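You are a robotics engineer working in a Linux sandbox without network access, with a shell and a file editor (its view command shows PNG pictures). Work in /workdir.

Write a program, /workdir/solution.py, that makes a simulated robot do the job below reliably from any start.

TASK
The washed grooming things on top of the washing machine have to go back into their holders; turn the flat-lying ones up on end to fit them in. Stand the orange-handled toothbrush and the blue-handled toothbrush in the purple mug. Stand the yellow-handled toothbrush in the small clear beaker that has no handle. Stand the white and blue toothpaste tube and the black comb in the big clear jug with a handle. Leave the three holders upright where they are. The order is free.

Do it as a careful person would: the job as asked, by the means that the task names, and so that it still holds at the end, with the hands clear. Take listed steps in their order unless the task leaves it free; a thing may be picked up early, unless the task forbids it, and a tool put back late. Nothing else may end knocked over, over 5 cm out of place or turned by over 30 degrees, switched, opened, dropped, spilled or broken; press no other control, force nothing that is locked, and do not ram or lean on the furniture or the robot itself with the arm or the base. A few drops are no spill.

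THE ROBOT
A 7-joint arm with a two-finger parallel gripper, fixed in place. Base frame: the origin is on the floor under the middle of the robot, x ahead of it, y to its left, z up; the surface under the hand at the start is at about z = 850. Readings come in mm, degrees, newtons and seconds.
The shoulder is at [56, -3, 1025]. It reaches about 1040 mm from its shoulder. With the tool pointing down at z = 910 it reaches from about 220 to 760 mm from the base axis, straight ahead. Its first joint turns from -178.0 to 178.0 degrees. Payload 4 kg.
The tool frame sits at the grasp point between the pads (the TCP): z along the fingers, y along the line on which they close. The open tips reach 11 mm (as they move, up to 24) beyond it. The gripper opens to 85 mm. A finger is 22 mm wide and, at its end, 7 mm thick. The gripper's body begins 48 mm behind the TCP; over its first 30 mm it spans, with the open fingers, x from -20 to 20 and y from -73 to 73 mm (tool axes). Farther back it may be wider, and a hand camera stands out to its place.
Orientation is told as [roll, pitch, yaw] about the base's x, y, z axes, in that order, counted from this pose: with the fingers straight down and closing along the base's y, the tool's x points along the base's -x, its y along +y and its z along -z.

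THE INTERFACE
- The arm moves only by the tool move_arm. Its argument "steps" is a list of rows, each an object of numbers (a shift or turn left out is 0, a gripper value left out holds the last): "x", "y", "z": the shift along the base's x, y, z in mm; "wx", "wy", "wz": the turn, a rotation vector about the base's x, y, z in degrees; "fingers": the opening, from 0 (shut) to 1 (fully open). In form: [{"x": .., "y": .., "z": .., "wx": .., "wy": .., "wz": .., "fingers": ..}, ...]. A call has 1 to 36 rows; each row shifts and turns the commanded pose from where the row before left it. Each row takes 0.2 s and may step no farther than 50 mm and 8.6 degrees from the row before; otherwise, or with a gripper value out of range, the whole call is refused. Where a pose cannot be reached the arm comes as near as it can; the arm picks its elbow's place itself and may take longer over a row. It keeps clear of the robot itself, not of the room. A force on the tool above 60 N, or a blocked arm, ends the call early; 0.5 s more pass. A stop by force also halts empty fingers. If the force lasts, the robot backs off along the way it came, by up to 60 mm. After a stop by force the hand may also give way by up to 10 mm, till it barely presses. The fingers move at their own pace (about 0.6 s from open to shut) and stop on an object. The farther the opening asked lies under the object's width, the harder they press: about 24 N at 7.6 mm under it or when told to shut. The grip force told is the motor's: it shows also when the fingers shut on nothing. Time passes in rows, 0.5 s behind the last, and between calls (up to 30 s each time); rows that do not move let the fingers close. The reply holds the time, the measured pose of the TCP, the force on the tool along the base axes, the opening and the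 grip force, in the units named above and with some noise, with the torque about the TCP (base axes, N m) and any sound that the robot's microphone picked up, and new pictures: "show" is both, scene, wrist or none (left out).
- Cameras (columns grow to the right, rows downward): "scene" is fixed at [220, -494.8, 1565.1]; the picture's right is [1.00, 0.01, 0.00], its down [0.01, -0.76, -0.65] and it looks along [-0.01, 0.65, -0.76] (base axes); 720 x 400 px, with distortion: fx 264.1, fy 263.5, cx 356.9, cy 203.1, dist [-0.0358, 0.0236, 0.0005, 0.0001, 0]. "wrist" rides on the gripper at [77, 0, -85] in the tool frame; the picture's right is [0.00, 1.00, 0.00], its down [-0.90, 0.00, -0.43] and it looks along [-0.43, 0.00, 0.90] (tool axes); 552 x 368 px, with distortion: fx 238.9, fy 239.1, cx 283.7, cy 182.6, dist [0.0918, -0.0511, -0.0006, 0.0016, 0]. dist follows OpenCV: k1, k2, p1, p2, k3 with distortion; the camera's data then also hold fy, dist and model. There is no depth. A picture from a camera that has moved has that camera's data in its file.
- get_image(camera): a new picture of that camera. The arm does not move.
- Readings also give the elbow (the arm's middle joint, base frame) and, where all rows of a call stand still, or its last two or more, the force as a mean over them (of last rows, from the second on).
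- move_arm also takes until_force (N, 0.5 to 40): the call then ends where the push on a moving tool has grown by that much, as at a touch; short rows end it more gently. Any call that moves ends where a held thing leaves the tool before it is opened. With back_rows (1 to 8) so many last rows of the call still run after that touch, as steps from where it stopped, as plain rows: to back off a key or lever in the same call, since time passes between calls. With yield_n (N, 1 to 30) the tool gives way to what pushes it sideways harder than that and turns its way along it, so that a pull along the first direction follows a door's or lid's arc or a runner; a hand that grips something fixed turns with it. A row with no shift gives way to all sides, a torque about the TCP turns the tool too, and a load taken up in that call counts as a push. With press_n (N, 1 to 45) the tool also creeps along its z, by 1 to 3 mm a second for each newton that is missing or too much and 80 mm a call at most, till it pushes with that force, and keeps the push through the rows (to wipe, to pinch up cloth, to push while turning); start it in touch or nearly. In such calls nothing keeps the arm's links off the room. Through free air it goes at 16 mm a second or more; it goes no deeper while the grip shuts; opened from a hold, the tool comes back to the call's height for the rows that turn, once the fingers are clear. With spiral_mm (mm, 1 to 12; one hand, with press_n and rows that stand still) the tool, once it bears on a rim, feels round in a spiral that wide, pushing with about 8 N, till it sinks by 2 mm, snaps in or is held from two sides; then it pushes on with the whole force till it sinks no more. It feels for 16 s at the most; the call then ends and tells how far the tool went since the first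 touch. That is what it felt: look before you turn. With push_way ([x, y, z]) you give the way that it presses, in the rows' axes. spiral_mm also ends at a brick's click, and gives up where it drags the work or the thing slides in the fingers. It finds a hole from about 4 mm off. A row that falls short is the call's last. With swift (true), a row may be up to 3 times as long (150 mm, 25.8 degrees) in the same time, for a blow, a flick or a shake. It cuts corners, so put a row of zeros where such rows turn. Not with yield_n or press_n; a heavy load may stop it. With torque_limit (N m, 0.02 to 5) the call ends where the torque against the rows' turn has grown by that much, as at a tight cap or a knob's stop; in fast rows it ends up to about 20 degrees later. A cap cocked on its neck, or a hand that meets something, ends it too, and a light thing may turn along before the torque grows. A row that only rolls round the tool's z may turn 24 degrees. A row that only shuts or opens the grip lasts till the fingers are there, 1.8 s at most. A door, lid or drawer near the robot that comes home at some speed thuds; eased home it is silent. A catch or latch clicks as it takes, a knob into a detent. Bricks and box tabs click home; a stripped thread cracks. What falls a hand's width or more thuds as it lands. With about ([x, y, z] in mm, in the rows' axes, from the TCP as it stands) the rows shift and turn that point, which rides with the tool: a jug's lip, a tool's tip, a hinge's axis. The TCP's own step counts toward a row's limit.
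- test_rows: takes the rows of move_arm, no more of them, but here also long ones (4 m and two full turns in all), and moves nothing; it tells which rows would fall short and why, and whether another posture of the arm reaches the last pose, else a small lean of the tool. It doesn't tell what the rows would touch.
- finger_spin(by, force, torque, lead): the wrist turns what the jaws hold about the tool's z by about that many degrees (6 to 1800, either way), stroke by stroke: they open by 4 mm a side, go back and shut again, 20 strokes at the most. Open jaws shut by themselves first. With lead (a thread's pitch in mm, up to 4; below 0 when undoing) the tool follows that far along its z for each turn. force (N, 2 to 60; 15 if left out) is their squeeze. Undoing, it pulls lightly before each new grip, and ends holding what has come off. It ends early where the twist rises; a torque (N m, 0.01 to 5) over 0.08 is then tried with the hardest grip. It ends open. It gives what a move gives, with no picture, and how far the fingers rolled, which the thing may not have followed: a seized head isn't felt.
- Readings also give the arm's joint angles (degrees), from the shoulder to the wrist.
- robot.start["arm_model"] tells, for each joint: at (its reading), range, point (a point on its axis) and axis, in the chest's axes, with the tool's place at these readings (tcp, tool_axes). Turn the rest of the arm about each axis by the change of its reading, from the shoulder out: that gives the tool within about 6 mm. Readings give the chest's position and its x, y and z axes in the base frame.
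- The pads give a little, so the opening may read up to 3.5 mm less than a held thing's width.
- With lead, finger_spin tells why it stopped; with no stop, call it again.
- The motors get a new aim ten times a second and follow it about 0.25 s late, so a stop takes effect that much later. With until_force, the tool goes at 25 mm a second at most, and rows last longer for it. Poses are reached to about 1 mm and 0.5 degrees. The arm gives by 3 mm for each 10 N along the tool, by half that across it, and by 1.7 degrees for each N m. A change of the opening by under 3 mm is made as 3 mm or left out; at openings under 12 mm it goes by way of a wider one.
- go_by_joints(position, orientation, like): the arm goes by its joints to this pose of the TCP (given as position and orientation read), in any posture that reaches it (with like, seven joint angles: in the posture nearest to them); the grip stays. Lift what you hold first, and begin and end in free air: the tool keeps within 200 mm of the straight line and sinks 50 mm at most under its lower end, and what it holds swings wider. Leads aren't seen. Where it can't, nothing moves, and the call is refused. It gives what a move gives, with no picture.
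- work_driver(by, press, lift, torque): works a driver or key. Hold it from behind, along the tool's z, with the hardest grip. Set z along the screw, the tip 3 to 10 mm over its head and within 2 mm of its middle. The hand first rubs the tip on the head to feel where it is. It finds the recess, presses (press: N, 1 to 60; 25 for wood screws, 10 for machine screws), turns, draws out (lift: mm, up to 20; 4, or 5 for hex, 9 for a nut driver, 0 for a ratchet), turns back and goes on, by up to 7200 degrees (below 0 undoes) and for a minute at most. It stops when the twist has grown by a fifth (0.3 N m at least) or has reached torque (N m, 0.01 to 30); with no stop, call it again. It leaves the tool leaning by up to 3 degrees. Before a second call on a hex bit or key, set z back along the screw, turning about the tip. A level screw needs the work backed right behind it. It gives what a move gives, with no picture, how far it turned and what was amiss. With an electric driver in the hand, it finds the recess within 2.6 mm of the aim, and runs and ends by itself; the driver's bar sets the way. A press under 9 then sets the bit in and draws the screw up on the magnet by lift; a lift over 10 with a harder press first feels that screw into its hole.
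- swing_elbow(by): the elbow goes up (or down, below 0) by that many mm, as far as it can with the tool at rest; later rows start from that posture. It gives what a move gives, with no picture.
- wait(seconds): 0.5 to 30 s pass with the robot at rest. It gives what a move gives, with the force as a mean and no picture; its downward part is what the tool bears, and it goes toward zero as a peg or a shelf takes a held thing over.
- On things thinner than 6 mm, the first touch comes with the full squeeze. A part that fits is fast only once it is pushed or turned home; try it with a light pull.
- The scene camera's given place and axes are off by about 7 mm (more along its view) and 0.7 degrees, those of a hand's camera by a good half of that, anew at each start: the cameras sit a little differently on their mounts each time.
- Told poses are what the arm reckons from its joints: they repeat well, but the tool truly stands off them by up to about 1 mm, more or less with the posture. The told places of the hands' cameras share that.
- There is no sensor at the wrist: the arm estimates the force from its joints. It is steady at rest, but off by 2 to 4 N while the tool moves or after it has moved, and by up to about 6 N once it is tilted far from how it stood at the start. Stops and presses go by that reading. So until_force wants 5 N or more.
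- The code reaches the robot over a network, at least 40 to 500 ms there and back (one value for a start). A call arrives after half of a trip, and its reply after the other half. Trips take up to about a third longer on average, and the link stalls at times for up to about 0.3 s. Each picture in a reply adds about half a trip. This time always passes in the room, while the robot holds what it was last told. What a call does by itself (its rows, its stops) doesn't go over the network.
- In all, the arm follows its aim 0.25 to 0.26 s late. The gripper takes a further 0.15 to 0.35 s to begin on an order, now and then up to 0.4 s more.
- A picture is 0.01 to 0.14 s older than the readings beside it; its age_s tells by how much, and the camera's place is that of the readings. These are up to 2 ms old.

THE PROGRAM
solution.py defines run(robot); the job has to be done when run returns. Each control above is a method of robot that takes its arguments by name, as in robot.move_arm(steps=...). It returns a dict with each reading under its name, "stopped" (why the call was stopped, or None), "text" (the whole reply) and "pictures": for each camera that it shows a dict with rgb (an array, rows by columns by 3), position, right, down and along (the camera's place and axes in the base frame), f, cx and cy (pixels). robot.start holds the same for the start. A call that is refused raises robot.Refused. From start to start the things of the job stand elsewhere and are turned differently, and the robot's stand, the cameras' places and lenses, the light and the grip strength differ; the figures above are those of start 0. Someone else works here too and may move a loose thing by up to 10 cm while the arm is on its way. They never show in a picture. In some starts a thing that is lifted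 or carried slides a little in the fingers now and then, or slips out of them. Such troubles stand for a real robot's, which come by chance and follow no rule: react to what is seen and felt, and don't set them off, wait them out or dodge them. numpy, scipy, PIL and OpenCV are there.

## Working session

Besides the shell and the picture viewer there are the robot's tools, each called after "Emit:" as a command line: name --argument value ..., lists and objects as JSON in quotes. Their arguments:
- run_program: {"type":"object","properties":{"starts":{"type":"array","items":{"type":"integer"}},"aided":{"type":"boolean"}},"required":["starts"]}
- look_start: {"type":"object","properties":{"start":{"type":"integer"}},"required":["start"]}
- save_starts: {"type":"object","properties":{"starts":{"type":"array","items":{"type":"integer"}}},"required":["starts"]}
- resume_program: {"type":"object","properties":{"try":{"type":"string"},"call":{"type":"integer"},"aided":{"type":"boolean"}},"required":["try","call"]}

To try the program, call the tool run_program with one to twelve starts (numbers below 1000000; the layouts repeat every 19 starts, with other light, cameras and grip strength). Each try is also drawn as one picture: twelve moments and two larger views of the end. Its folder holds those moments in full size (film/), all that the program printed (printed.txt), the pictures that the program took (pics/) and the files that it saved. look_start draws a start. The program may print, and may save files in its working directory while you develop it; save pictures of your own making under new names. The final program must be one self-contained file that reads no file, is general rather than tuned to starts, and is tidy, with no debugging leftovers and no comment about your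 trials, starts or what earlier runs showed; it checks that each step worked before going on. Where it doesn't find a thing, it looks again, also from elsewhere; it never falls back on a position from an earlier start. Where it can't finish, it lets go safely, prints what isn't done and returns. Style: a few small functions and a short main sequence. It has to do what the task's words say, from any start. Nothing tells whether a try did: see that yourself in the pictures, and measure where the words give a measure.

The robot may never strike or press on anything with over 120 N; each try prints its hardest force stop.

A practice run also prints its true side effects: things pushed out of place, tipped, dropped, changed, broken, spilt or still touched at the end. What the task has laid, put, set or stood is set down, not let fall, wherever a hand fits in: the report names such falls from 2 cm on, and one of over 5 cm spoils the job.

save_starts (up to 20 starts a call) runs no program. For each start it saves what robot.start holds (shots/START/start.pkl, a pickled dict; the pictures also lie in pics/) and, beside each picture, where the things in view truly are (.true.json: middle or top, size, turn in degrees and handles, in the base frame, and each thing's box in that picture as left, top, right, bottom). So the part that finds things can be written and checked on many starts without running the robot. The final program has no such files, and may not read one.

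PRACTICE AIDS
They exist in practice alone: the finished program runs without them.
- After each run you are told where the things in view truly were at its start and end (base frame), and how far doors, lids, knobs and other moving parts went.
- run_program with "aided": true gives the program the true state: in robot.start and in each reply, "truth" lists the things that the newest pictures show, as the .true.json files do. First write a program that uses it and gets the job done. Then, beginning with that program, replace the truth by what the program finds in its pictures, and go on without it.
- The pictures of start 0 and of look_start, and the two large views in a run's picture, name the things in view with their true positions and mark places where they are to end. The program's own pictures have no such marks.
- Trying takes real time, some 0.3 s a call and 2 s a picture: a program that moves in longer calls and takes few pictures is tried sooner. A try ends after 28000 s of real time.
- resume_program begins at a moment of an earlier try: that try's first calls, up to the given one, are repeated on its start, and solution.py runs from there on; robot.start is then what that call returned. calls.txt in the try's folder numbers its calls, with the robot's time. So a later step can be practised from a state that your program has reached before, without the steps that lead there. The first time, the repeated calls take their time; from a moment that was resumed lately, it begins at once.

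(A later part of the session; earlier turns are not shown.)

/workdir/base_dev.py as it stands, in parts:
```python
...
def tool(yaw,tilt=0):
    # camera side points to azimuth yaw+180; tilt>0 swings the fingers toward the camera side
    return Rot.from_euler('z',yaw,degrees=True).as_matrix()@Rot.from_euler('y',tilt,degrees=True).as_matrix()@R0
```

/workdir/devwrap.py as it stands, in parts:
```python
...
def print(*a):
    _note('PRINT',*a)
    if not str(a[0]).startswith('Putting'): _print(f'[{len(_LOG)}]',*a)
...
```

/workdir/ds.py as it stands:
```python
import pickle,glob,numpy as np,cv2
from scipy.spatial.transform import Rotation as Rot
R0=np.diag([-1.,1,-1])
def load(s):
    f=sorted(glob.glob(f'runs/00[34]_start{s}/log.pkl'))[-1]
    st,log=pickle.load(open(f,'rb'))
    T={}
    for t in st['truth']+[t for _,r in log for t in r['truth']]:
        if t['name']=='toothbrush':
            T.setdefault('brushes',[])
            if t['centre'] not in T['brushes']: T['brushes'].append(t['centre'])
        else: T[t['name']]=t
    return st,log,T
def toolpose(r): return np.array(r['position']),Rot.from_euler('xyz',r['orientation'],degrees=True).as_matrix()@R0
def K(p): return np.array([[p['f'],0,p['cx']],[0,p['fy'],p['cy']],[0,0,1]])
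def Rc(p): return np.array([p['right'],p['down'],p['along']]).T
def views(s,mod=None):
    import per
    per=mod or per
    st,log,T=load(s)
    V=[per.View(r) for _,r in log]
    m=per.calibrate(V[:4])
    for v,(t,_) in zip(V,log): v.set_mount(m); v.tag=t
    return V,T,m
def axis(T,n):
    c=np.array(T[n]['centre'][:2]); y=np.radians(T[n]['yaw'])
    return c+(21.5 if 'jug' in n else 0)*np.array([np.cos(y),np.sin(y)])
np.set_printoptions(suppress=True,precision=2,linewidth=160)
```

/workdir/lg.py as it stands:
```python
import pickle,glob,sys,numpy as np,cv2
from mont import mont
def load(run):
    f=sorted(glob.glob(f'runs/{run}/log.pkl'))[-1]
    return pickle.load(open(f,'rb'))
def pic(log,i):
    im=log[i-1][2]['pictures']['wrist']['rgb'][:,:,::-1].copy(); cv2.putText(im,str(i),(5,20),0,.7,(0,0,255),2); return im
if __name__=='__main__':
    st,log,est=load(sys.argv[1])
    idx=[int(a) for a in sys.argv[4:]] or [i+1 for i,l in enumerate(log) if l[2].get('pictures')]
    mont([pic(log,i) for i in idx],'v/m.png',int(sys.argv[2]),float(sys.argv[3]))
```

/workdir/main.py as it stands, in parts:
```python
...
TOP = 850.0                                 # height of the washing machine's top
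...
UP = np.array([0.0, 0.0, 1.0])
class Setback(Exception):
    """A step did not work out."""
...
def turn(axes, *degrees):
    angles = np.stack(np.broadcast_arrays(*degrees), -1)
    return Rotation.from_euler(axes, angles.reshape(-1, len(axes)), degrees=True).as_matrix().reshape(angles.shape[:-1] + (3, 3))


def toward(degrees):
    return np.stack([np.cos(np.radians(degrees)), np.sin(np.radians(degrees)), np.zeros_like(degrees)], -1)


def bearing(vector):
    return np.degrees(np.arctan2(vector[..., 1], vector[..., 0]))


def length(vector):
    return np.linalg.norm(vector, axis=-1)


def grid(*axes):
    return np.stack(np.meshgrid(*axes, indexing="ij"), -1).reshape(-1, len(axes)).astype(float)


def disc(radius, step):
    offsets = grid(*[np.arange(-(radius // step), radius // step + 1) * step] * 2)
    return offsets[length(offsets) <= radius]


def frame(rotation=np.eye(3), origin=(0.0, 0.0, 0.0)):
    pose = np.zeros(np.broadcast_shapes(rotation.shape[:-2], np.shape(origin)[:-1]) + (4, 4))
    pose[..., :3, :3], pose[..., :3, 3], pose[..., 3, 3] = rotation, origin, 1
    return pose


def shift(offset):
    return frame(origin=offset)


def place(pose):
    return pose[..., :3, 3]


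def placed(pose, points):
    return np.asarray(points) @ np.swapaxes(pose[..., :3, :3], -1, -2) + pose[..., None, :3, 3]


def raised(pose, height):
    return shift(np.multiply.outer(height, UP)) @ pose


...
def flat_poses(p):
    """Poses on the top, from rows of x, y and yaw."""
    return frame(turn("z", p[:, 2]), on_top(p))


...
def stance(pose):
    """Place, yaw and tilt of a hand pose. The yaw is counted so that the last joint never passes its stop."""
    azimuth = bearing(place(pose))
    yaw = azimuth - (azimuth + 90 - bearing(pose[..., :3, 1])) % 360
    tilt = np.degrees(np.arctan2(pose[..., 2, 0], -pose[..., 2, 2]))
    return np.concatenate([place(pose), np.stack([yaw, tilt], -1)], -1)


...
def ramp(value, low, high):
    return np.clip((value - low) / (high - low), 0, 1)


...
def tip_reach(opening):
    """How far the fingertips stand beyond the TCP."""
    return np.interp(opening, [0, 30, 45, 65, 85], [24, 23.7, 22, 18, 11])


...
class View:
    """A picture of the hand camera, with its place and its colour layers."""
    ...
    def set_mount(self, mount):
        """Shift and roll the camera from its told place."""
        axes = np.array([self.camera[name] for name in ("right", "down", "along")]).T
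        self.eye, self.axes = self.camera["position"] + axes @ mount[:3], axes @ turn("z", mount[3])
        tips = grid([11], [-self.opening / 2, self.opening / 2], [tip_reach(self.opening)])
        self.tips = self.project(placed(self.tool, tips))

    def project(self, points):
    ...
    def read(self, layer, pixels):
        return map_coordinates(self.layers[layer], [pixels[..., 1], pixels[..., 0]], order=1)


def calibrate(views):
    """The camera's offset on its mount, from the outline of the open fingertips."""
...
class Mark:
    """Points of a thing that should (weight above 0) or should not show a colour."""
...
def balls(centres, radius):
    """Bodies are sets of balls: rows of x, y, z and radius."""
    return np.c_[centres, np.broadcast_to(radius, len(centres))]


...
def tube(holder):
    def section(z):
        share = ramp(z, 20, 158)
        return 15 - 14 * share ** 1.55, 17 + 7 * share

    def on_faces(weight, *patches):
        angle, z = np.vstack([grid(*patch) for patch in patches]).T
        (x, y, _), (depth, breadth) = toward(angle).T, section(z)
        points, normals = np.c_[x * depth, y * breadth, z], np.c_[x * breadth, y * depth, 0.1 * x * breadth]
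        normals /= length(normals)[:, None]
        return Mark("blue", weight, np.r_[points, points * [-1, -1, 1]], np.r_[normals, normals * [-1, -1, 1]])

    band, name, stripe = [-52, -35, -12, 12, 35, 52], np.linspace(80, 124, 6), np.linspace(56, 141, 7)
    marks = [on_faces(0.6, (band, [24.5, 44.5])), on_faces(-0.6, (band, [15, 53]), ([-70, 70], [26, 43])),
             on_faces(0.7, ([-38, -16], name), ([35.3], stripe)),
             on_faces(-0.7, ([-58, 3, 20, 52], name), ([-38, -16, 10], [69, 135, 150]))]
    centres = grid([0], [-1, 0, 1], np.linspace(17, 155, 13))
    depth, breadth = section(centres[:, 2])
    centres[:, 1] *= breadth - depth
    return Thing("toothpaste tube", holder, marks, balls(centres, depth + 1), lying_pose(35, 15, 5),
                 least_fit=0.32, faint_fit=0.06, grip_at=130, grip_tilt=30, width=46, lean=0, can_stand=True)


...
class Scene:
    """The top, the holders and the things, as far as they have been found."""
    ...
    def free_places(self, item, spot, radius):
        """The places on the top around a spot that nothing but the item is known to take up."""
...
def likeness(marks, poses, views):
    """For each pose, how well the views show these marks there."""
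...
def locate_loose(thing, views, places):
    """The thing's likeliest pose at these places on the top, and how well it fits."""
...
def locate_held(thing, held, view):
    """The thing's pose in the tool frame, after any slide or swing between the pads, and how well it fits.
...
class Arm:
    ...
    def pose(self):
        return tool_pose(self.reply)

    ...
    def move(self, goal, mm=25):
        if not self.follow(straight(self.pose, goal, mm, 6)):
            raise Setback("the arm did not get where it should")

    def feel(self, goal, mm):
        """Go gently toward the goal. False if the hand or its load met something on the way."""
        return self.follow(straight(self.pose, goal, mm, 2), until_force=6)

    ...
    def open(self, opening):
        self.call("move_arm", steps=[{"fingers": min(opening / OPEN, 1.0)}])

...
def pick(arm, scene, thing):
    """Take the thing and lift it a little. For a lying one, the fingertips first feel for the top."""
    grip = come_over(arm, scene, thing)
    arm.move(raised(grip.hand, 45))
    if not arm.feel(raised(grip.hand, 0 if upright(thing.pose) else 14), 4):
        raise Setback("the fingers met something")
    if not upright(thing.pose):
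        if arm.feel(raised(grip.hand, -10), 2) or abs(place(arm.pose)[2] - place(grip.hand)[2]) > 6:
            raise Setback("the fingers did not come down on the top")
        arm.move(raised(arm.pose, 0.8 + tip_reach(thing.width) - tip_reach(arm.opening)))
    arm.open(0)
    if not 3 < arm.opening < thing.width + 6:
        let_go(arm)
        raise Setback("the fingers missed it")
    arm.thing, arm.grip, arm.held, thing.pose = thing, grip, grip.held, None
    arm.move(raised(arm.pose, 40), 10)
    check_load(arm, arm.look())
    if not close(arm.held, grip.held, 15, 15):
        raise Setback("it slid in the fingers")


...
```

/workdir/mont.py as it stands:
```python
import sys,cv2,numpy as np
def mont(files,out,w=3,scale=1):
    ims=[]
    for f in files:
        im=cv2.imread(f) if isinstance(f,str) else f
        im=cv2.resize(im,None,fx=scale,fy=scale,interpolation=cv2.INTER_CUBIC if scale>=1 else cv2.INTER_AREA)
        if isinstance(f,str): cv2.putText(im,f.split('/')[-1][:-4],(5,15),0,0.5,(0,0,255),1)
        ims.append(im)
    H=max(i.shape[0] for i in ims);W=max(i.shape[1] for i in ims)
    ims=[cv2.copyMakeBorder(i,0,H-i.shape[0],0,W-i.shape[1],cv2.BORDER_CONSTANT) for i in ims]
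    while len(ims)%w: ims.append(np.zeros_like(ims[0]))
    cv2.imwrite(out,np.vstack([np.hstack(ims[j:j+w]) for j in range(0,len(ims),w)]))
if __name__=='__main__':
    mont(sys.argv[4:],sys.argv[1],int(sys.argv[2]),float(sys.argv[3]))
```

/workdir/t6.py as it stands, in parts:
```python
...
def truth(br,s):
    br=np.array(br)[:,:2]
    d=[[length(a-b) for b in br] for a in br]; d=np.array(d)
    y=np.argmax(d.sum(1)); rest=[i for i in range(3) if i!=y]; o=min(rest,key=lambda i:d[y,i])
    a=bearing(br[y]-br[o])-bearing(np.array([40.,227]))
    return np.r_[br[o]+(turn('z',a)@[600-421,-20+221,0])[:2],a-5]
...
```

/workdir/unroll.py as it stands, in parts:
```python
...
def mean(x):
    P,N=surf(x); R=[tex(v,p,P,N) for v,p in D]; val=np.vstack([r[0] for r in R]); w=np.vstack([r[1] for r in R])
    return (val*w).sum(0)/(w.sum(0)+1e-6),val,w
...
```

Emit:
resume_program --try "runs/010_start1" --call 46 --aided true

```text
start 1: the program ran to its end; ended at 448 s after 138 calls; force stops 0; side effects: none; picture: runs/011_start1/film.png
truly, at the start (base frame, mm): toothbrush middle [489.0, 106.0, 856.0], turned 68.0 degrees; purple tooth mug middle [580.0, 502.0, 894.0], turned -138.0 degrees; toothbrush middle [558.0, 164.0, 856.0], turned 68.0 degrees; mint paste tube middle [477.0, 692.0, 929.0], turned 123.0 degrees; measuring jug middle [692.0, 275.0, 913.0], turned 27.0 degrees; comb middle [368.0, 476.0, 852.0], turned 54.0 degrees; toothbrush middle [356.0, 295.0, 856.0], turned 68.0 degrees; rinsing beaker middle [265.0, 494.0, 893.0], turned -139.0 degrees; mouthwash bottle cap middle [636.0, -99.0, 1051.0], turned -45.0 degrees
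truly, at the end (base frame, mm): toothbrush middle [489.0, 106.0, 856.0], turned 68.0 degrees; purple tooth mug middle [580.0, 502.0, 894.0], turned -138.0 degrees; toothbrush middle [558.0, 164.0, 856.0], turned 68.0 degrees; mint paste tube middle [712.0, 287.0, 933.0], turned -106.0 degrees; measuring jug middle [692.0, 275.0, 913.0], turned 27.0 degrees; comb middle [697.0, 290.0, 934.0], turned 164.0 degrees; toothbrush middle [358.0, 274.0, 856.0], turned 109.0 degrees; rinsing beaker middle [265.0, 494.0, 893.0], turned -139.0 degrees; hair wax jar lid middle [509.0, 580.0, 883.0], turned -45.0 degrees; washer tap lever middle [835.0, 524.0, 1010.0], turned to 90.0 degrees (shut 0.0, open 90.0); hair wax jar middle [509.0, 580.0, 867.0], turned -45.0 degrees; cold cream jar lid middle [721.0, -28.0, 939.0], turned -35.0 degrees; mouthwash bottle cap middle [636.0, -99.0, 1051.0], turned -45.0 degrees; cold cream jar middle [721.0, -28.0, 916.0], turned -35.0 degrees; mouthwash bottle middle [636.0, -99.0, 974.0], turned -45.0 degrees
truly, parts that move: washing machine programme dial turns from 0 (shut) to 300 (open) degrees: 0 at the start, 0 to 0 on the way, 0 at the end; washer tap lever turns from 0 (shut) to 90 (open) degrees: 90 at the start, 90 to 90 on the way, 90 at the end; washing machine soap drawer slides from 0 (shut) to 160 (open) mm: 0 at the start, 0 to 0 on the way, 0 at the end; ultrasonic cleaner lid turns from 0 (shut) to 100 (open) degrees: -0 at the start, -0 to -0 on the way, -0 at the end; hand soap bottle pump slides from 0 (shut) to 13 (open) mm: -0 at the start, -0 to -0 on the way, -0 at the end
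[47] it slid in the fingers
```

Emit:
resume_program --try "runs/010_start6" --call 63 --aided true

```text
start 6: the program ran to its end; ended at 637 s after 175 calls; force stops 0; side effects: none; picture: runs/012_start6/film.png
truly, at the start (base frame, mm): toothbrush middle [454.0, 71.0, 856.0], turned 67.0 degrees; purple tooth mug middle [560.0, 491.0, 894.0], turned -52.0 degrees; toothbrush middle [523.0, 128.0, 856.0], turned 67.0 degrees; mint paste tube middle [288.0, 533.0, 929.0], turned -61.0 degrees; measuring jug middle [744.0, 287.0, 913.0], turned -49.0 degrees; comb middle [396.0, 265.0, 852.0], turned 136.0 degrees; toothbrush middle [321.0, 260.0, 856.0], turned 67.0 degrees; rinsing beaker middle [339.0, 590.0, 893.0], turned 136.0 degrees; mouthwash bottle cap middle [601.0, -134.0, 1051.0], turned -45.0 degrees; mouthwash bottle middle [601.0, -134.0, 974.0], turned -45.0 degrees; cold cream jar lid middle [686.0, -64.0, 939.0], turned -35.0 degrees; cold cream jar middle [686.0, -64.0, 916.0], turned -35.0 degrees
truly, at the end (base frame, mm): toothbrush middle [454.0, 71.0, 856.0], turned 67.0 degrees; purple tooth mug middle [560.0, 491.0, 894.0], turned -52.0 degrees; toothbrush middle [523.0, 128.0, 856.0], turned 67.0 degrees; mint paste tube middle [190.0, 485.0, 862.0], turned 59.0 degrees; measuring jug middle [744.0, 287.0, 913.0], turned -49.0 degrees; comb middle [396.0, 265.0, 852.0], turned 136.0 degrees; toothbrush middle [321.0, 260.0, 856.0], turned 67.0 degrees; rinsing beaker middle [339.0, 590.0, 893.0], turned 136.0 degrees; hair wax jar middle [474.0, 544.0, 867.0], turned -45.0 degrees; hair wax jar lid middle [474.0, 544.0, 883.0], turned -45.0 degrees
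truly, parts that move: washing machine soap drawer slides from 0 (shut) to 160 (open) mm: 0 at the start, 0 to 0 on the way, 0 at the end; washing machine programme dial turns from 0 (shut) to 300 (open) degrees: 0 at the start, 0 to 0 on the way, 0 at the end; washer tap lever turns from 0 (shut) to 90 (open) degrees: 90 at the start, 90 to 90 on the way, 90 at the end; ultrasonic cleaner lid turns from 0 (shut) to 100 (open) degrees: -0 at the start, -0 to -0 on the way, -0 at the end; hand soap bottle pump slides from 0 (shut) to 13 (open) mm: -0 at the start, -0 to -0 on the way, -0 at the end; ultrasonic cleaner start button slides from 0 (shut) to 3 (open) mm: -0 at the start, -0 to -0 on the way, -0 at the end; washing machine power button slides from 0 (shut) to 3 (open) mm: -0 at the start, -0 to -0 on the way, -0 at the end; washing machine start button slides from 0 (shut) to 3 (open) mm: -0 at the start, -0 to -0 on the way, -0 at the end
[43] the fingers did not come down on the top
[80] the fingers did not come down on the top
[117] the fingers did not come down on the top
[175] the fingers did not come down on the top
```

```bash
cd /workdir && python3 tr.py 011_start1 30 110 est | cut -c1-150; python3 tr.py 012_start6 30 44 | cut -c1-150; python3 - <<'E'
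import lg
from mont import mont
ims=[]
for run,a,b in (('011_start1',36,48),('012_start6',34,44)):
    st,log,est=lg.load(run)
    ims+=[lg.pic(log,i+1) for i,l in enumerate(log) if l[2].get('pictures') and a<=i+1<=b][-3:]
mont(ims,'v/m.png',3,0.8)
E
```

```text
33 holder beaker <[264.4 494.3 850. ] z-az 0 lean 0 x-az 0> 0.48 
33 loose blue <[496.4 230.6 856. ] z-az -45 lean 90 x-az 135> 0.93 
33 loose orange <[427. 173.4 856. ] z-az -45 lean 90 x-az 135> 0.98 
33 loose yellow <[266.6 281.7 856. ] z-az -3 lean 90 x-az 177> 0.84 
33 loose comb <[321.7 410.1 852.5] z-az 54 lean 90 x-az -126> 0.74 
33 loose tube <[357.3 364.2 868.1] z-az -173 lean 95 x-az -173> 0.74 
33 plan_grip tube hand [ 227.3 348.2 875.4 -173. 30. ] held [109.7 -0. 71.8] open 68 
37 loose tube <[356.2 364. 868.1] z-az -174 lean 95 x-az -174> 0.72 
37 plan_grip tube hand [ 226.1 349.3 875.4 -173.6 30. ] held [109.7 -0. 71.8] open 68 
39 loose tube <[355.5 364.5 868.1] z-az -173 lean 95 x-az -173> 0.85 
39 plan_grip tube hand [ 225.5 348.5 875.4 -173. 30. ] held [109.7 -0. 71.8] open 68 
42 mv 12 t 216.8 [ 225.1 348.8 869.6 -173.1 29.8] F [-2.1, -0.8, 0.0] w 67.9 stopped in row 12 as was asked; the commanded pose now lies on the row's 
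43 wait 0 t 217.9 [ 225.3 348.9 869.6 -173.1 29.8] F [-2.1, -0.9, -0.1] w 67.9 
46     TRUE tube [278, 354, 901] y95 t96
47 held tube <[110.2 4.5 86.2] z-az -178 lean 121 x-az 2> 0.68 
47 PRINT it slid in the fingers
65 holder mug <[576.4 499. 850. ] z-az 0 lean 0 x-az 0> 1.17 
69 holder mug <[576.8 499.7 850. ] z-az 0 lean 0 x-az 0> 1.06 
69 holder jug <[710.1 283.8 850. ] z-az 0 lean 0 x-az 0> 0.61 
73 holder jug <[711.1 284.9 850. ] z-az 0 lean 0 x-az 0> 0.63 
73 handle jug <[711.1 284.9 850. ] z-az 0 lean 0 x-az -152> 
73 holder beaker <[263.9 495.5 850. ] z-az 0 lean 0 x-az 0> 0.43 
77 holder beaker <[264.6 493.6 850. ] z-az 0 lean 0 x-az 0> 0.46 
77 loose blue <[494.9 230.6 856. ] z-az -44 lean 90 x-az 136> 0.89 
77 loose orange <[426.5 173.4 856. ] z-az -45 lean 90 x-az 135> 0.91 
77 loose yellow <[266.8 281.9 856. ] z-az -3 lean 90 x-az 177> 0.82 
77 loose comb <[415.1 539.9 852.5] z-az -126 lean 90 x-az 54> 0.74 
77 loose tube <[357.2 362.8 868.1] z-az -174 lean 95 x-az -174> 0.72 
77 plan_grip tube hand [ 227.1 348.5 875.4 -173.7 30. ] held [109.7 0. 71.8] open 68 
81 loose tube <[356.8 362.9 868.1] z-az -174 lean 95 x-az -174> 0.74 
81 plan_grip tube hand [ 226.7 348.7 875.4 -173.7 30. ] held [109.7 0. 71.8] open 68 
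83 loose tube <[356.8 362.8 868.1] z-az -174 lean 95 x-az -174> 0.84 
83 plan_grip tube hand [ 226.7 349.1 875.4 -174. 30. ] held [109.7 -0. 71.8] open 68 
86 mv 12 t 339.2 [ 227.1 349.9 869.7 -174.1 29.8] F [-2.2, -0.6, -1.8] w 67.9 stopped in row 12 as was asked; the commanded pose now lies on the row's
87 wait 0 t 340.3 [ 227. 349. 869.6 -174.1 29.8] F [-1.6, 0.2, -2.4] w 67.9 
91 held tube <[108.9 1.8 86.5] z-az -179 lean 121 x-az 1> 0.67 
92     TRUE tube [428, 329, 1055] y151 t65
93     TRUE tube [571, 256, 1076] y-115 t40
94 held tube <[104.9 1.6 87.8] z-az -179 lean 122 x-az 1> 0.62 
94 plan_setting tube [ 12.3 -5.9 327.2 -1.1] 
95     TRUE tube [717, 282, 1083] y-112 t6
96     TRUE tube [717, 281, 1079] y-112 t6
97 held tube <[105.3 1.4 88.9] z-az -179 lean 123 x-az 1> 0.64 
98     TRUE tube [716, 282, 1073] y-113 t7
99     TRUE tube [717, 282, 940] y-112 t6
100     TRUE tube [708, 288, 934] y-106 t2
101     TRUE tube [711, 286, 933] y-106 t1
108 holder jug <[711.2 284.4 850. ] z-az 0 lean 0 x-az 0> 0.56 
108 stowed tube <[714.1 286.7 854. ] z-az 165 lean 1 x-az 163> 0.33 
108 plan_grip comb hand [ 331.2 424.5 876.1 -126. 40. ] held [ 94.1 0. 109.7] open 54 
30 mv 18 t 233.1 [ 341.5 459.1 1118. 39.9 -25.5] F [1.1, 0.8, -1.2] w 85.1 
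32 mv 12 t 237.1 [ 217.5 546.1 1117.1 -30. -24.6] F [0.0, 1.2, 0.5] w 85.1 
33 holder beaker <[341.3 587.4 850. ] z-az 0 lean 0 x-az 0> 0.41 
33 loose blue <[463.5 193.6 856. ] z-az -45 lean 90 x-az 135> 0.88 
33 loose orange <[393.9 136.4 856. ] z-az -45 lean 90 x-az 135> 0.88 
33 loose yellow <[262. 326.4 856. ] z-az -45 lean 90 x-az 135> 0.69 
33 loose comb <[342.8 318.1 852.5] z-az -44 lean 90 x-az 136> 0.67 
33 loose tube <[259.5 439.8 868.1] z-az 147 lean 95 x-az 147> 0.60 
33 plan_grip tube hand [ 150.2 511.7 875.4 -213.4 30. ] held [109.7 0. 71.8] open 68 
34 mv 20 t 260.1 [ 183.7 528.7 1065.8 -121.9 -0.3] F [-0.1, 0.0, -0.3] w 85.1 
35 mv 20 t 264.9 [ 150.5 512.4 1013. -213.3 30.4] F [0.3, 1.9, 0.9] w 85.1 
36 mv 1 t 266.1 [ 150.5 511.4 1013.2 -213.3 30. ] F [0.5, 2.8, 0.1] w 68.5 
37 mv 1 t 266.9 [ 150.5 512.3 1005.6 -213.3 30.1] F [0.1, 1.3, 1.4] w 68.5 
38 loose tube <[257.6 442.4 868.1] z-az 147 lean 95 x-az 147> 0.67 
38 plan_grip tube hand [ 147.3 512.9 875.4 -212.6 30. ] held [109.7 0. 71.8] open 68 
39 mv 4 t 270.6 [ 146.9 512.7 925.3 -212.9 30.3] F [0.9, 2.2, 1.6] w 68.5 
40 loose tube <[256.2 442.3 868.1] z-az 147 lean 95 x-az 147> 0.79 
40 plan_grip tube hand [ 146.1 513.1 875.4 -212.7 30. ] held [109.7 -0. 71.8] open 68 
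41 mv 1 t 274.2 [ 146.5 513.5 920.9 -212.4 29.8] F [0.9, 1.0, 0.4] w 68.5 
42 mv 8 t 276.4 [ 146.3 513.4 888.6 -213. 30.2] F [0.6, 0.3, 0.5] w 68.5 
43 mv 12 t 279.5 [ 146.1 513.3 867.4 -212.4 29.8] F [1.2, 1.3, 2.2] w 68.5 
43 PRINT the fingers did not come down on the top
44 mv 9 t 281.9 [ 146.6 513.3 1078.5 -212.5 30. ] F [-0.1, 0.9, 0.1] w 68.5 
```

View /workdir/v/m.png

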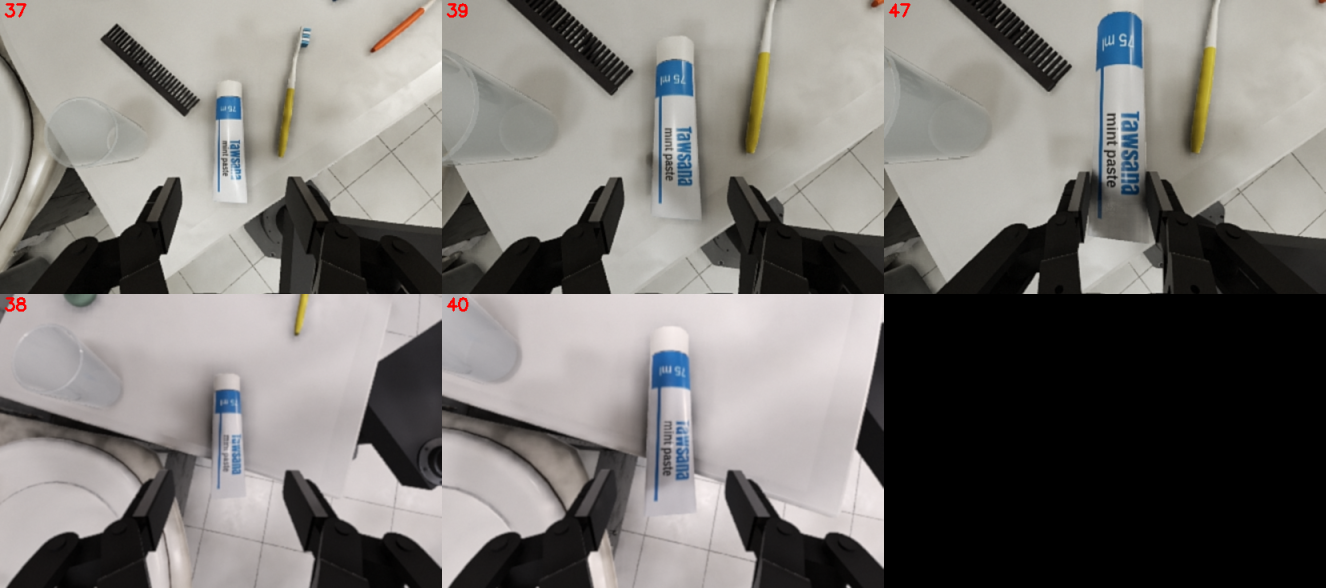

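```bash
cd /workdir && cat > t9.py <<'E'
from main import *
import lg
from mont import mont
np.set_printoptions(suppress=True,precision=1)
def cases():
    out=[]
    for run in ('008_start1','009_start7','010_start1','010_start4','010_start6','011_start1','009_start2','009_start3','009_start4','009_start5'):
        st,log,est=lg.load(run); m=[e[3] for e in est if e[1]=='calibrate'][0]; n=0
        for k,fn,who,r in est:
            if fn=='plan_grip': held=r[1]
            if fn=='locate_held' and who[0]=='toothpaste tube' and r[1]>0.2 and n<3:
                v=View(log[k-1][2],m); t=[t for t in log[k-1][2]['truth'] if 'tube' in t['name']][0]; n+=1
                c=(np.array(t['centre'])-place(v.tool))@v.tool[:3,:3]
                h=held.copy(); h[:3,3]+=c-placed(held,[[0,0,79]])[0]
                out.append((run,k,v,held,h,t))
    return out
if __name__=='__main__':
    th=Scene(np.eye(4)).things[0]; ims=[]
    for run,k,v,held,h,t in cases():
        e,f=locate_held(th,held,v)
        print(run,k,'true-nominal',place(h)-place(held),'tilt',t['tilt'],'nominal tilt',round(np.degrees(np.arccos((v.tool@h)[2,2]))),'est',round(np.degrees(np.arccos((v.tool@e)[2,2]))),place(e)-place(h),round(f,2),likeness(th.marks,(v.tool@h)[None],[v]).round(2))
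        if len(ims)<8 and (k in(42,46,43,47,60)):
            im=cv2.resize(v.camera['rgb'][:,:,::-1],None,fx=3,fy=3,interpolation=cv2.INTER_CUBIC)
            for mk in th.marks:
                P=placed(v.tool@h,mk.points); N=mk.normals@(v.tool@h)[:3,:3].T
                for p in v.project(P[((v.eye-P)*N).sum(1)>0]): cv2.circle(im,(int(p[0]*3+1),int(p[1]*3+1)),3,(0,200,0) if mk.weight>0 else (0,0,255),-1)
            ims.append(np.ascontiguousarray(im[:800,660:1040]))
    mont(ims,'v/m.png',8,0.6)
E
python3 t9.py
```

```text
008_start1 42 true-nominal [-2.   0.3  3.2] tilt 1 nominal tilt 1 est 5 [-3.   0.6  7.2] 0.61 [0.6]
008_start1 44 true-nominal [-2.  -0.2  2.8] tilt 19 nominal tilt 20 est 15 [-4.2  1.6  7.1] 0.47 [0.4]
008_start1 47 true-nominal [-1.6 -0.3  2.7] tilt 1 nominal tilt 3 est 2 [-4.8  1.   7.1] 0.52 [0.5]
009_start7 46 true-nominal [-0.7  0.3  1.4] tilt 0 nominal tilt 0 est 3 [-3.   0.7  3.9] 0.53 [0.5]
009_start7 48 true-nominal [-1.1 -0.   1.6] tilt 20 nominal tilt 20 est 17 [-2.4  0.8  4.1] 0.57 [0.5]
009_start7 51 true-nominal [ 0.  -0.1  2.2] tilt 2 nominal tilt 2 est 5 [-4.1  0.1  4.9] 0.58 [0.6]
010_start1 42 true-nominal [-1.6  0.9  1.3] tilt 1 nominal tilt 0 est 1 [-1.   0.1 -2. ] 0.65 [0.6]
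010_start4 43 true-nominal [-0.9 -0.4  1.9] tilt 1 nominal tilt 0 est 3 [-3.5  3.3  3.7] 0.51 [0.4]
010_start4 46 true-nominal [-1.4 -0.3  1.5] tilt 20 nominal tilt 20 est 17 [-2.6  0.5  4. ] 0.48 [0.5]
010_start4 48 true-nominal [-0.9 -1.1  1.7] tilt 20 nominal tilt 20 est 17 [-3.2  1.1  3.7] 0.5 [0.5]
010_start6 60 true-nominal [ 1.3  2.3 -1.4] tilt 2 nominal tilt 0 est 3 [-2.8 -1.3  9.2] 0.66 [0.4]
011_start1 47 true-nominal [0.9 0.9 0.2] tilt 96 nominal tilt 95 est 90 [-0.4  3.6 14.2] 0.68 [0.6]
011_start1 91 true-nominal [-0.2  0.3  0.1] tilt 96 nominal tilt 95 est 89 [-0.6  1.5 14.7] 0.67 [0.6]
011_start1 94 true-nominal [-1.1 -0.   0.2] tilt 40 nominal tilt 40 est 33 [-3.7  1.7 15.8] 0.62 [0.6]
009_start2 42 true-nominal [-0.5  0.2  1.3] tilt 1 nominal tilt 0 est 1 [-0.5  0.1  1.8] 0.41 [0.4]
009_start2 44 true-nominal [-0.1  0.2  1.3] tilt 20 nominal tilt 20 est 19 [ 0.1 -1.1  2.7] 0.5 [0.4]
009_start2 47 true-nominal [-0.6  0.3  1.3] tilt 3 nominal tilt 3 est 4 [ 0.4 -1.3  2.7] 0.5 [0.4]
009_start3 42 true-nominal [-1.1  0.3  1.8] tilt 0 nominal tilt 0 est 2 [0.4 5.2 1. ] 0.35 [0.]
009_start3 44 true-nominal [-1.3  0.5  2.1] tilt 20 nominal tilt 20 est 20 [ 1.5  5.5 -0.9] 0.35 [0.]
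009_start3 47 true-nominal [-1.8 -0.2  1.8] tilt 1 nominal tilt 1 est 5 [-1.4  5.4  5.5] 0.39 [0.]
009_start4 42 true-nominal [ 1.6  1.4 -3.7] tilt 2 nominal tilt 0 est 2 [-0.9  3.1  7.8] 0.43 [0.2]
009_start4 44 true-nominal [ 2.6  1.1 -3.4] tilt 20 nominal tilt 20 est 19 [-2.   2.8  8.2] 0.51 [0.3]
009_start4 47 true-nominal [ 3.3  0.3 -3.4] tilt 2 nominal tilt 1 est 2 [-1.9  2.1  8.1] 0.51 [0.3]
009_start5 47 true-nominal [-0.  -0.4 -1.8] tilt 0 nominal tilt 0 est 3 [-1.5 -1.2  8.4] 0.49 [0.4]
009_start5 50 true-nominal [-0.1  0.3 -1.2] tilt 20 nominal tilt 20 est 18 [-1.4  3.3  5.5] 0.36 [0.1]
009_start5 53 true-nominal [ 0.3  0.6 -1.3] tilt 1 nominal tilt 1 est 3 [-1.7  2.1  6.3] 0.41 [0.3]
```

View /workdir/v/m.png

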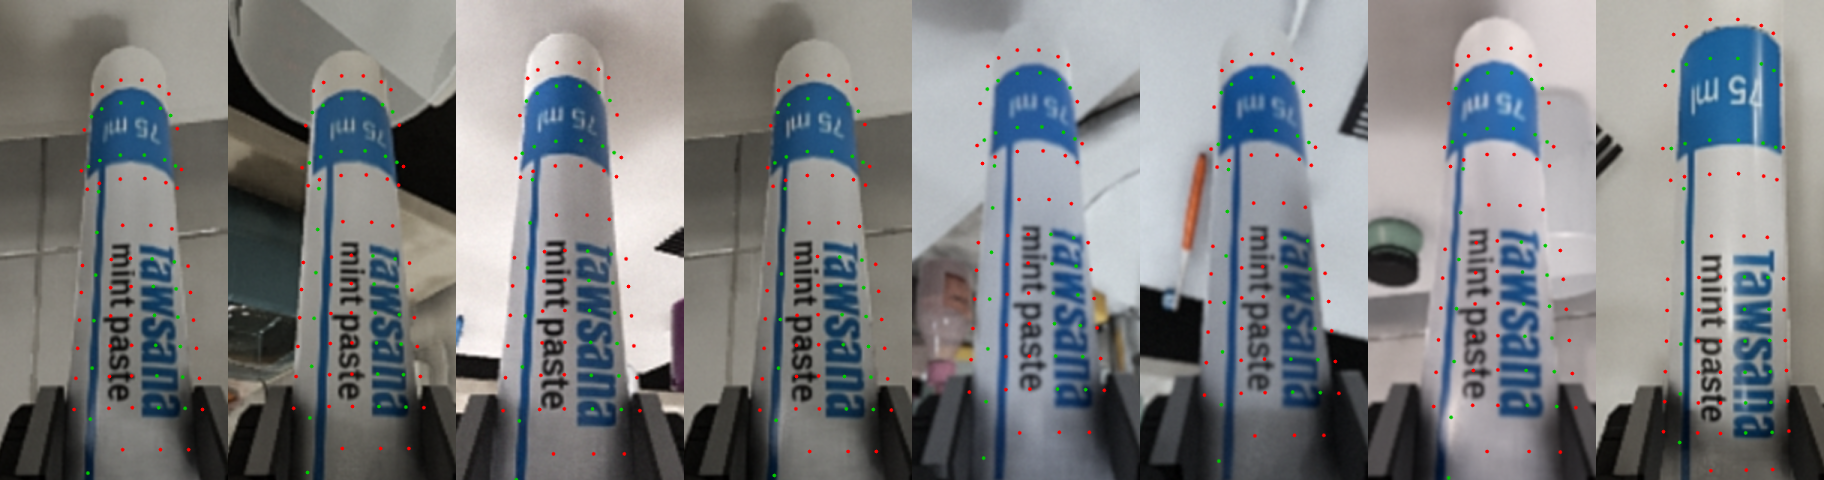

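```bash
cd /workdir && cat > t10.py <<'E'
from main import *
import lg,t9
from scipy.optimize import minimize
np.set_printoptions(suppress=True,precision=2,linewidth=200)
C=[]
for run,k,v,held,h,t in t9.cases():
    P=v.tool@h
    if t['tilt']<3: P=frame(turn('z',t['yaw']+90.),np.array(t['centre'])-79*UP)
    elif abs(held[0,0])<0.1: continue
    C.append((v,P,'h'))
for run in ('008_start1','009_start7','010_start1','010_start4','010_start6','009_start2','009_start3','009_start4','009_start5','008_start0'):
    st,log,est=lg.load(run); m=[e[3] for e in est if e[1]=='calibrate'][0]
    k=[e[0] for e in est if e[1]=='plan_grip' and 'tube' in e[2][0]][1]
    v=View(log[k-1][2],m); t=[t for t in log[k-1][2]['truth'] if 'tube' in t['name']][0]
    C.append((v,frame(turn('z',t['yaw']+90.),np.array(t['centre'])-79*UP),'s'))
print(len(C))
def marks(q):
    d0,e,b0,b1,z1,z2,sa,n1,n2=q
    def section(z):
        share = ramp(z, 20, 158)
        return d0 - (d0-1) * share ** e, b0 + (b1-b0) * share
    def on_faces(weight, *patches):
        angle, z = np.vstack([grid(*patch) for patch in patches]).T
        (x, y, _), (depth, breadth) = toward(angle).T, section(z)
        points, normals = np.c_[x * depth, y * breadth, z], np.c_[x * breadth, y * depth, 0.1 * x * breadth]
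        normals /= length(normals)[:, None]
        return Mark("blue", weight, np.r_[points, points * [-1, -1, 1]], np.r_[normals, normals * [-1, -1, 1]])
    band, name, stripe = [-52, -35, -12, 12, 35, 52], np.linspace(80, 124, 6), np.linspace(56, 141, 7)
    return [on_faces(0.6, (band, [z1+2, z2-2])), on_faces(-0.6, (band, [z1-3, z2+3])),
             on_faces(0.7, ([n1+5, n2-5], name), ([sa], stripe)),
             on_faces(-0.7, ([n1-6, n2+6, sa-9, sa+9], name))]
S=shift(grid([-1,0,1],[-1,0,1],[-1,0,1]))
def f(q):
    M=marks(q); return -np.mean([likeness(M,S@P,[v]).max() for v,P,_ in C])
q=np.array([15,1.55,17,24,22.5,46.5,35.3,-43,-11.]); st=np.array([1,.2,1,1,1,1,2,3,3.]); best=f(q); print(best)
for it in range(14):
    imp=False
    for i in range(len(q)):
        for s in (1,-1):
            r=q.copy(); r[i]+=s*st[i]; x=f(r)
            if x<best: q,best,imp=r,x,True; break
    # coupled moves
    for d in ([0,0,-1,-1,0,0,2,-2.5,-.5],[1,0,0,0,1,1,0,0,0],[1,-.15,0,0,0,0,0,0,0]):
        for s in (1,-1):
            r=q+s*np.array(d)*st[0]; x=f(r)
            if x<best: q,best,imp=r,x,True; break
    if not imp: st=st/2
    print(q,round(best,3),flush=True)
E
python3 t10.py
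```

```text
31
-0.43580660864212645
[ 16.    1.2  15.   22.   22.5  48.5  35.3 -42.5  -8.5] -0.518
[ 16.    1.2  14.   21.   20.5  46.5  35.3 -45.   -9. ] -0.544
[ 15.    1.2  14.   21.   19.5  45.5  35.3 -45.   -9. ] -0.546
[ 15.    1.2  14.   21.   19.5  45.5  35.3 -45.   -9. ] -0.546
[ 15.     1.28  14.    21.    20.    46.5   35.3  -45.    -9.  ] -0.547
[ 14.5    1.38  14.    21.    19.5   46.    35.3  -45.    -9.  ] -0.547
[ 14.5    1.38  14.    21.5   19.5   46.    34.3  -45.    -9.  ] -0.548
[ 14.5    1.38  14.    21.5   19.5   46.    34.3  -45.    -9.  ] -0.548
[ 14.5    1.33  13.75  21.75  19.25  46.    34.3  -44.25  -9.75] -0.55
[ 14.75   1.29  13.75  21.75  19.25  46.    34.8  -44.25  -9.75] -0.551
[ 14.75   1.29  13.75  21.75  19.25  46.    34.8  -44.25  -9.75] -0.551
[ 14.75   1.29  13.75  21.75  19.25  46.    34.8  -44.25  -9.38] -0.551
[ 14.75   1.29  13.75  21.75  19.25  46.    34.8  -44.25  -9.38] -0.551
[ 14.75   1.3   13.75  21.75  19.25  46.    34.8  -44.06  -9.38] -0.551
```

```bash
cd /workdir && cat > t2.py <<'E'
from main import *
import ds,t6,sys
np.set_printoptions(suppress=True,precision=1)
R=[]
for s in range(19):
    st,log,T=ds.load(s)
    V=[View(r,np.zeros(4)) for _,r in log]; m=calibrate(V[:4]); [v.set_mount(m) for v in V]
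    sc=Scene(flat_poses(t6.truth(T['brushes'],s)[None])[0])
    for h,n in zip(sc.holders,('purple tooth mug','measuring jug','rinsing beaker')):
        h.pose=frame(turn('z',T[n]['yaw']+180.),[*ds.axis(T,n),TOP])
    for th in sorted(sc.things,key=lambda t:-t.least_fit):
        pl=sc.free_places(th,sc.top,400)
        th.pose,f=locate_loose(th,V[:4],pl)
    t=T['mint paste tube']; e=place(th.pose)[:2]-t['centre'][:2]; dy=(bearing(th.pose[:3,1])-t['yaw']+90)%180-90
    pl=pl[length(pl-T['mint paste tube']['centre'][:2])>90]
    p,f2=locate_loose(th,V[:4],pl)
    R.append([f,length(e),abs(dy),f2])
R=np.array(R); print(R.T.round(2).tolist()); print(R.mean(0).round(2).tolist())
E
python3 t2.py > a.txt &
sleep 3; cd /workdir && python3 - <<'E'
s=open('main.py').read()
def rep(a,b,n=1):
    global s
    assert s.count(a)==n,(a,s.count(a))
    s=s.replace(a,b)
rep("return 15 - 14 * share ** 1.55, 17 + 7 * share","return 14.5 - 13.5 * share ** 1.3, 14 + 8 * share")
rep("(band, [24.5, 44.5])), on_faces(-0.6, (band, [15, 53]), ([-70, 70], [26, 43]))","(band, [23, 43])), on_faces(-0.6, (band, [14, 51]))")
rep("([35.3], stripe)","([35], stripe)")
rep("balls(centres, depth + 1)","balls(centres, depth + 2)")
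rep("width=46, lean=0","width=42, lean=0")
rep('''        if arm.feel(raised(grip.hand, -10), 2) or abs(place(arm.pose)[2] - place(grip.hand)[2]) > 6:
            raise Setback("the fingers did not come down on the top")
        arm.move(raised(arm.pose, 0.8 + tip_reach(thing.width) - tip_reach(arm.opening)))
''','''        overhangs = arm.feel(raised(grip.hand, -10), 2)
        if place(arm.pose)[2] - place(grip.hand)[2] > 6:
            raise Setback("the fingers met something")
        arm.move(grip.hand if overhangs else raised(arm.pose, 0.8 + tip_reach(thing.width) - tip_reach(arm.opening)))
''')
open('main.py','w').write(s)
E
python3 t2.py > b.txt; wait; cat a.txt b.txt; python3 t9.py | cut -c1-140
```

```text
[[0.35, 0.67, 0.68, 0.58, 0.61, 0.44, 0.51, 0.27, 0.5, 0.58, 0.55, 0.62, 0.46, 0.54, 0.57, 0.64, 0.23, 0.38, 0.64], [4.48, 2.39, 2.5, 1.34, 2.7, 2.21, 4.82, 1.99, 3.3, 1.29, 2.66, 2.58, 3.22, 1.44, 2.09, 1.54, 0.66, 2.86, 2.18], [0.91, 1.86, 2.65, 0.35, 0.27, 0.2, 0.24, 0.71, 4.59, 2.29, 3.79, 4.24, 0.38, 0.91, 0.29, 3.95, 1.47, 2.84, 1.53], [0.15, 0.16, 0.18, 0.26, 0.16, 0.17, 0.11, 0.19, 0.19, 0.15, 0.18, 0.15, 0.15, 0.11, 0.25, 0.16, 0.18, 0.19, 0.24]]
[0.52, 2.43, 1.76, 0.18]
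[[0.33, 0.67, 0.64, 0.56, 0.58, 0.44, 0.49, 0.25, 0.52, 0.52, 0.57, 0.64, 0.46, 0.53, 0.58, 0.64, 0.22, 0.36, 0.62], [5.88, 1.9, 3.46, 0.79, 3.28, 2.65, 4.49, 2.44, 3.81, 2.15, 3.18, 3.25, 1.62, 1.51, 2.34, 1.95, 1.79, 3.54, 2.83], [6.65, 8.65, 7.95, 2.03, 3.47, 3.88, 3.15, 2.34, 7.8, 6.35, 6.35, 8.94, 3.56, 5.55, 3.4, 9.23, 4.65, 3.69, 1.62], [0.25, 0.15, 0.2, 0.2, 0.15, 0.18, 0.12, 0.19, 0.2, 0.15, 0.1, 0.17, 0.16, 0.19, 0.24, 0.16, 0.1, 0.16, 0.13]]
[0.51, 2.78, 5.22, 0.17]
008_start1 42 true-nominal [-2.   0.3  3.2] tilt 1 nominal tilt 1 est 0 [-0.3 -1.4 -3.2] 0.81 [0.8]
008_start1 44 true-nominal [-2.  -0.2  2.8] tilt 19 nominal tilt 20 est 18 [-2.5  2.  -2. ] 0.68 [0.6]
008_start1 47 true-nominal [-1.6 -0.3  2.7] tilt 1 nominal tilt 3 est 1 [-2.8  1.5 -1.2] 0.76 [0.7]
009_start7 46 true-nominal [-0.7  0.3  1.4] tilt 0 nominal tilt 0 est 0 [-1.4 -1.4 -3.5] 0.81 [0.7]
009_start7 48 true-nominal [-1.1 -0.   1.6] tilt 20 nominal tilt 20 est 20 [-1.  -1.3 -3.7] 0.84 [0.7]
009_start7 51 true-nominal [ 0.  -0.1  2.2] tilt 2 nominal tilt 2 est 2 [-2.1 -0.2 -4.2] 0.9 [0.8]
010_start1 42 true-nominal [-1.6  0.9  1.3] tilt 1 nominal tilt 0 est 1 [ 0.1 -2.7 -2.7] 0.83 [0.6]
010_start4 43 true-nominal [-0.9 -0.4  1.9] tilt 1 nominal tilt 0 est 2 [-1.7  4.7 -3.5] 0.64 [0.5]
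010_start4 46 true-nominal [-1.4 -0.3  1.5] tilt 20 nominal tilt 20 est 19 [-1.7 -0.2 -2.6] 0.76 [0.7]
010_start4 48 true-nominal [-0.9 -1.1  1.7] tilt 20 nominal tilt 20 est 19 [-2.1  0.8 -2.9] 0.78 [0.7]
010_start6 60 true-nominal [ 1.3  2.3 -1.4] tilt 2 nominal tilt 0 est 0 [-1.6 -3.1  1.1] 0.78 [0.4]
011_start1 47 true-nominal [0.9 0.9 0.2] tilt 96 nominal tilt 95 est 95 [-0.6  3.1  0. ] 0.82 [0.8]
011_start1 91 true-nominal [-0.2  0.3  0.1] tilt 96 nominal tilt 95 est 95 [ 0.3  0.7 -0. ] 0.87 [0.9]
011_start1 94 true-nominal [-1.1 -0.   0.2] tilt 40 nominal tilt 40 est 40 [-1.6  0.8 -1.4] 0.83 [0.7]
009_start2 42 true-nominal [-0.5  0.2  1.3] tilt 1 nominal tilt 0 est 0 [ 0.5  0.6 -1.3] 0.41 [0.4]
009_start2 44 true-nominal [-0.1  0.2  1.3] tilt 20 nominal tilt 20 est 20 [ 1.5 -0.3  0.1] 0.5 [0.5]
009_start2 47 true-nominal [-0.6  0.3  1.3] tilt 3 nominal tilt 3 est 3 [ 1.9 -0.4 -0. ] 0.52 [0.5]
009_start3 42 true-nominal [-1.1  0.3  1.8] tilt 0 nominal tilt 0 est 3 [-0.6  4.6  4.9] 0.39 [0.2]
009_start3 44 true-nominal [-1.3  0.5  2.1] tilt 20 nominal tilt 20 est 17 [-0.3  5.1  6.1] 0.42 [0.2]
009_start3 47 true-nominal [-1.8 -0.2  1.8] tilt 1 nominal tilt 1 est 5 [0.1 5.  5.2] 0.45 [0.2]
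009_start4 42 true-nominal [ 1.6  1.4 -3.7] tilt 2 nominal tilt 0 est 2 [0.8 2.9 7.2] 0.44 [0.3]
009_start4 44 true-nominal [ 2.6  1.1 -3.4] tilt 20 nominal tilt 20 est 20 [-0.4  2.5  7.7] 0.49 [0.4]
009_start4 47 true-nominal [ 3.3  0.3 -3.4] tilt 2 nominal tilt 1 est 1 [-0.2  2.   6.6] 0.48 [0.4]
009_start5 47 true-nominal [-0.  -0.4 -1.8] tilt 0 nominal tilt 0 est 1 [-0.8 -1.6  1. ] 0.5 [0.5]
009_start5 50 true-nominal [-0.1  0.3 -1.2] tilt 20 nominal tilt 20 est 18 [-0.   2.5  6.8] 0.44 [0.3]
009_start5 53 true-nominal [ 0.3  0.6 -1.3] tilt 1 nominal tilt 1 est 2 [-0.   1.2  6.4] 0.46 [0.4]
```

```bash
cd /workdir && cat > t11.py <<'E'
from main import *
import lg,ds,main_v2
np.set_printoptions(suppress=True,precision=1,linewidth=200)
C=[]
for run in ('008_start1','009_start7','010_start1','010_start4','010_start6','010_start0','009_start2','009_start3','009_start4','009_start5','009_start6','008_start0'):
    st,log,est=lg.load(run); m=[e[3] for e in est if e[1]=='calibrate'][0]
    k=[e[0] for e in est if e[1]=='plan_grip' and 'tube' in e[2][0]][1]
    v=View(log[k-1][2],m); t=[t for t in log[k-1][2]['truth'] if 'tube' in t['name']][0]
    C.append((v,t))
for th in (Scene(np.eye(4)).things[0],main_v2.Scene(0).things[0]):
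    R=[]
    for v,t in C:
        p,f=locate_loose(th,[v],np.array(t['centre'][:2])+disc(40,5)); e=place(p)[:2]-t['centre'][:2]; d=toward(stance(v.tool)[3])[:2]
        R.append([e@d,np.cross(d,e),(bearing(p[:3,1])-t['yaw']+90)%180-90,f*10])
    print(np.array(R).T)
E
python3 t11.py 2>/dev/null
```

```text
[[ -1.   -1.7  -3.3  -1.4  -0.1  -0.8  -3.5  -0.2   3.1   1.4  -7.   -9.9]
 [ -1.5  -1.9  -1.4   0.9  -2.7   1.3  -0.7  -0.6  -3.3  -6.5 -36.8  32.4]
 [  1.5   4.    4.    7.6   5.2   7.1  -4.4  -6.9 -10.9 -12.7   4.9  -3.1]
 [  6.6   6.4   6.6   6.6   6.4   6.2   3.4   5.9   3.6   3.4   3.2   3. ]]
[[ 0.1 -0.6 -2.7 -0.7  2.3 -0.4 -2.2 -1.4  0.8  0.8 -2.6 -0.8]
 [-1.3 -1.3 -0.8  0.9 -2.5  1.2  0.5  0.7 -1.8 -3.6 -3.2  0.9]
 [-4.9  5.2  0.5 -0.8 -2.9 -1.1 -1.  -2.1 -6.6 -2.4 -1.6  2.1]
 [ 7.8  7.1  7.7  7.4  7.5  6.5  3.9  5.9  3.7  3.4  3.6  3.7]]
```

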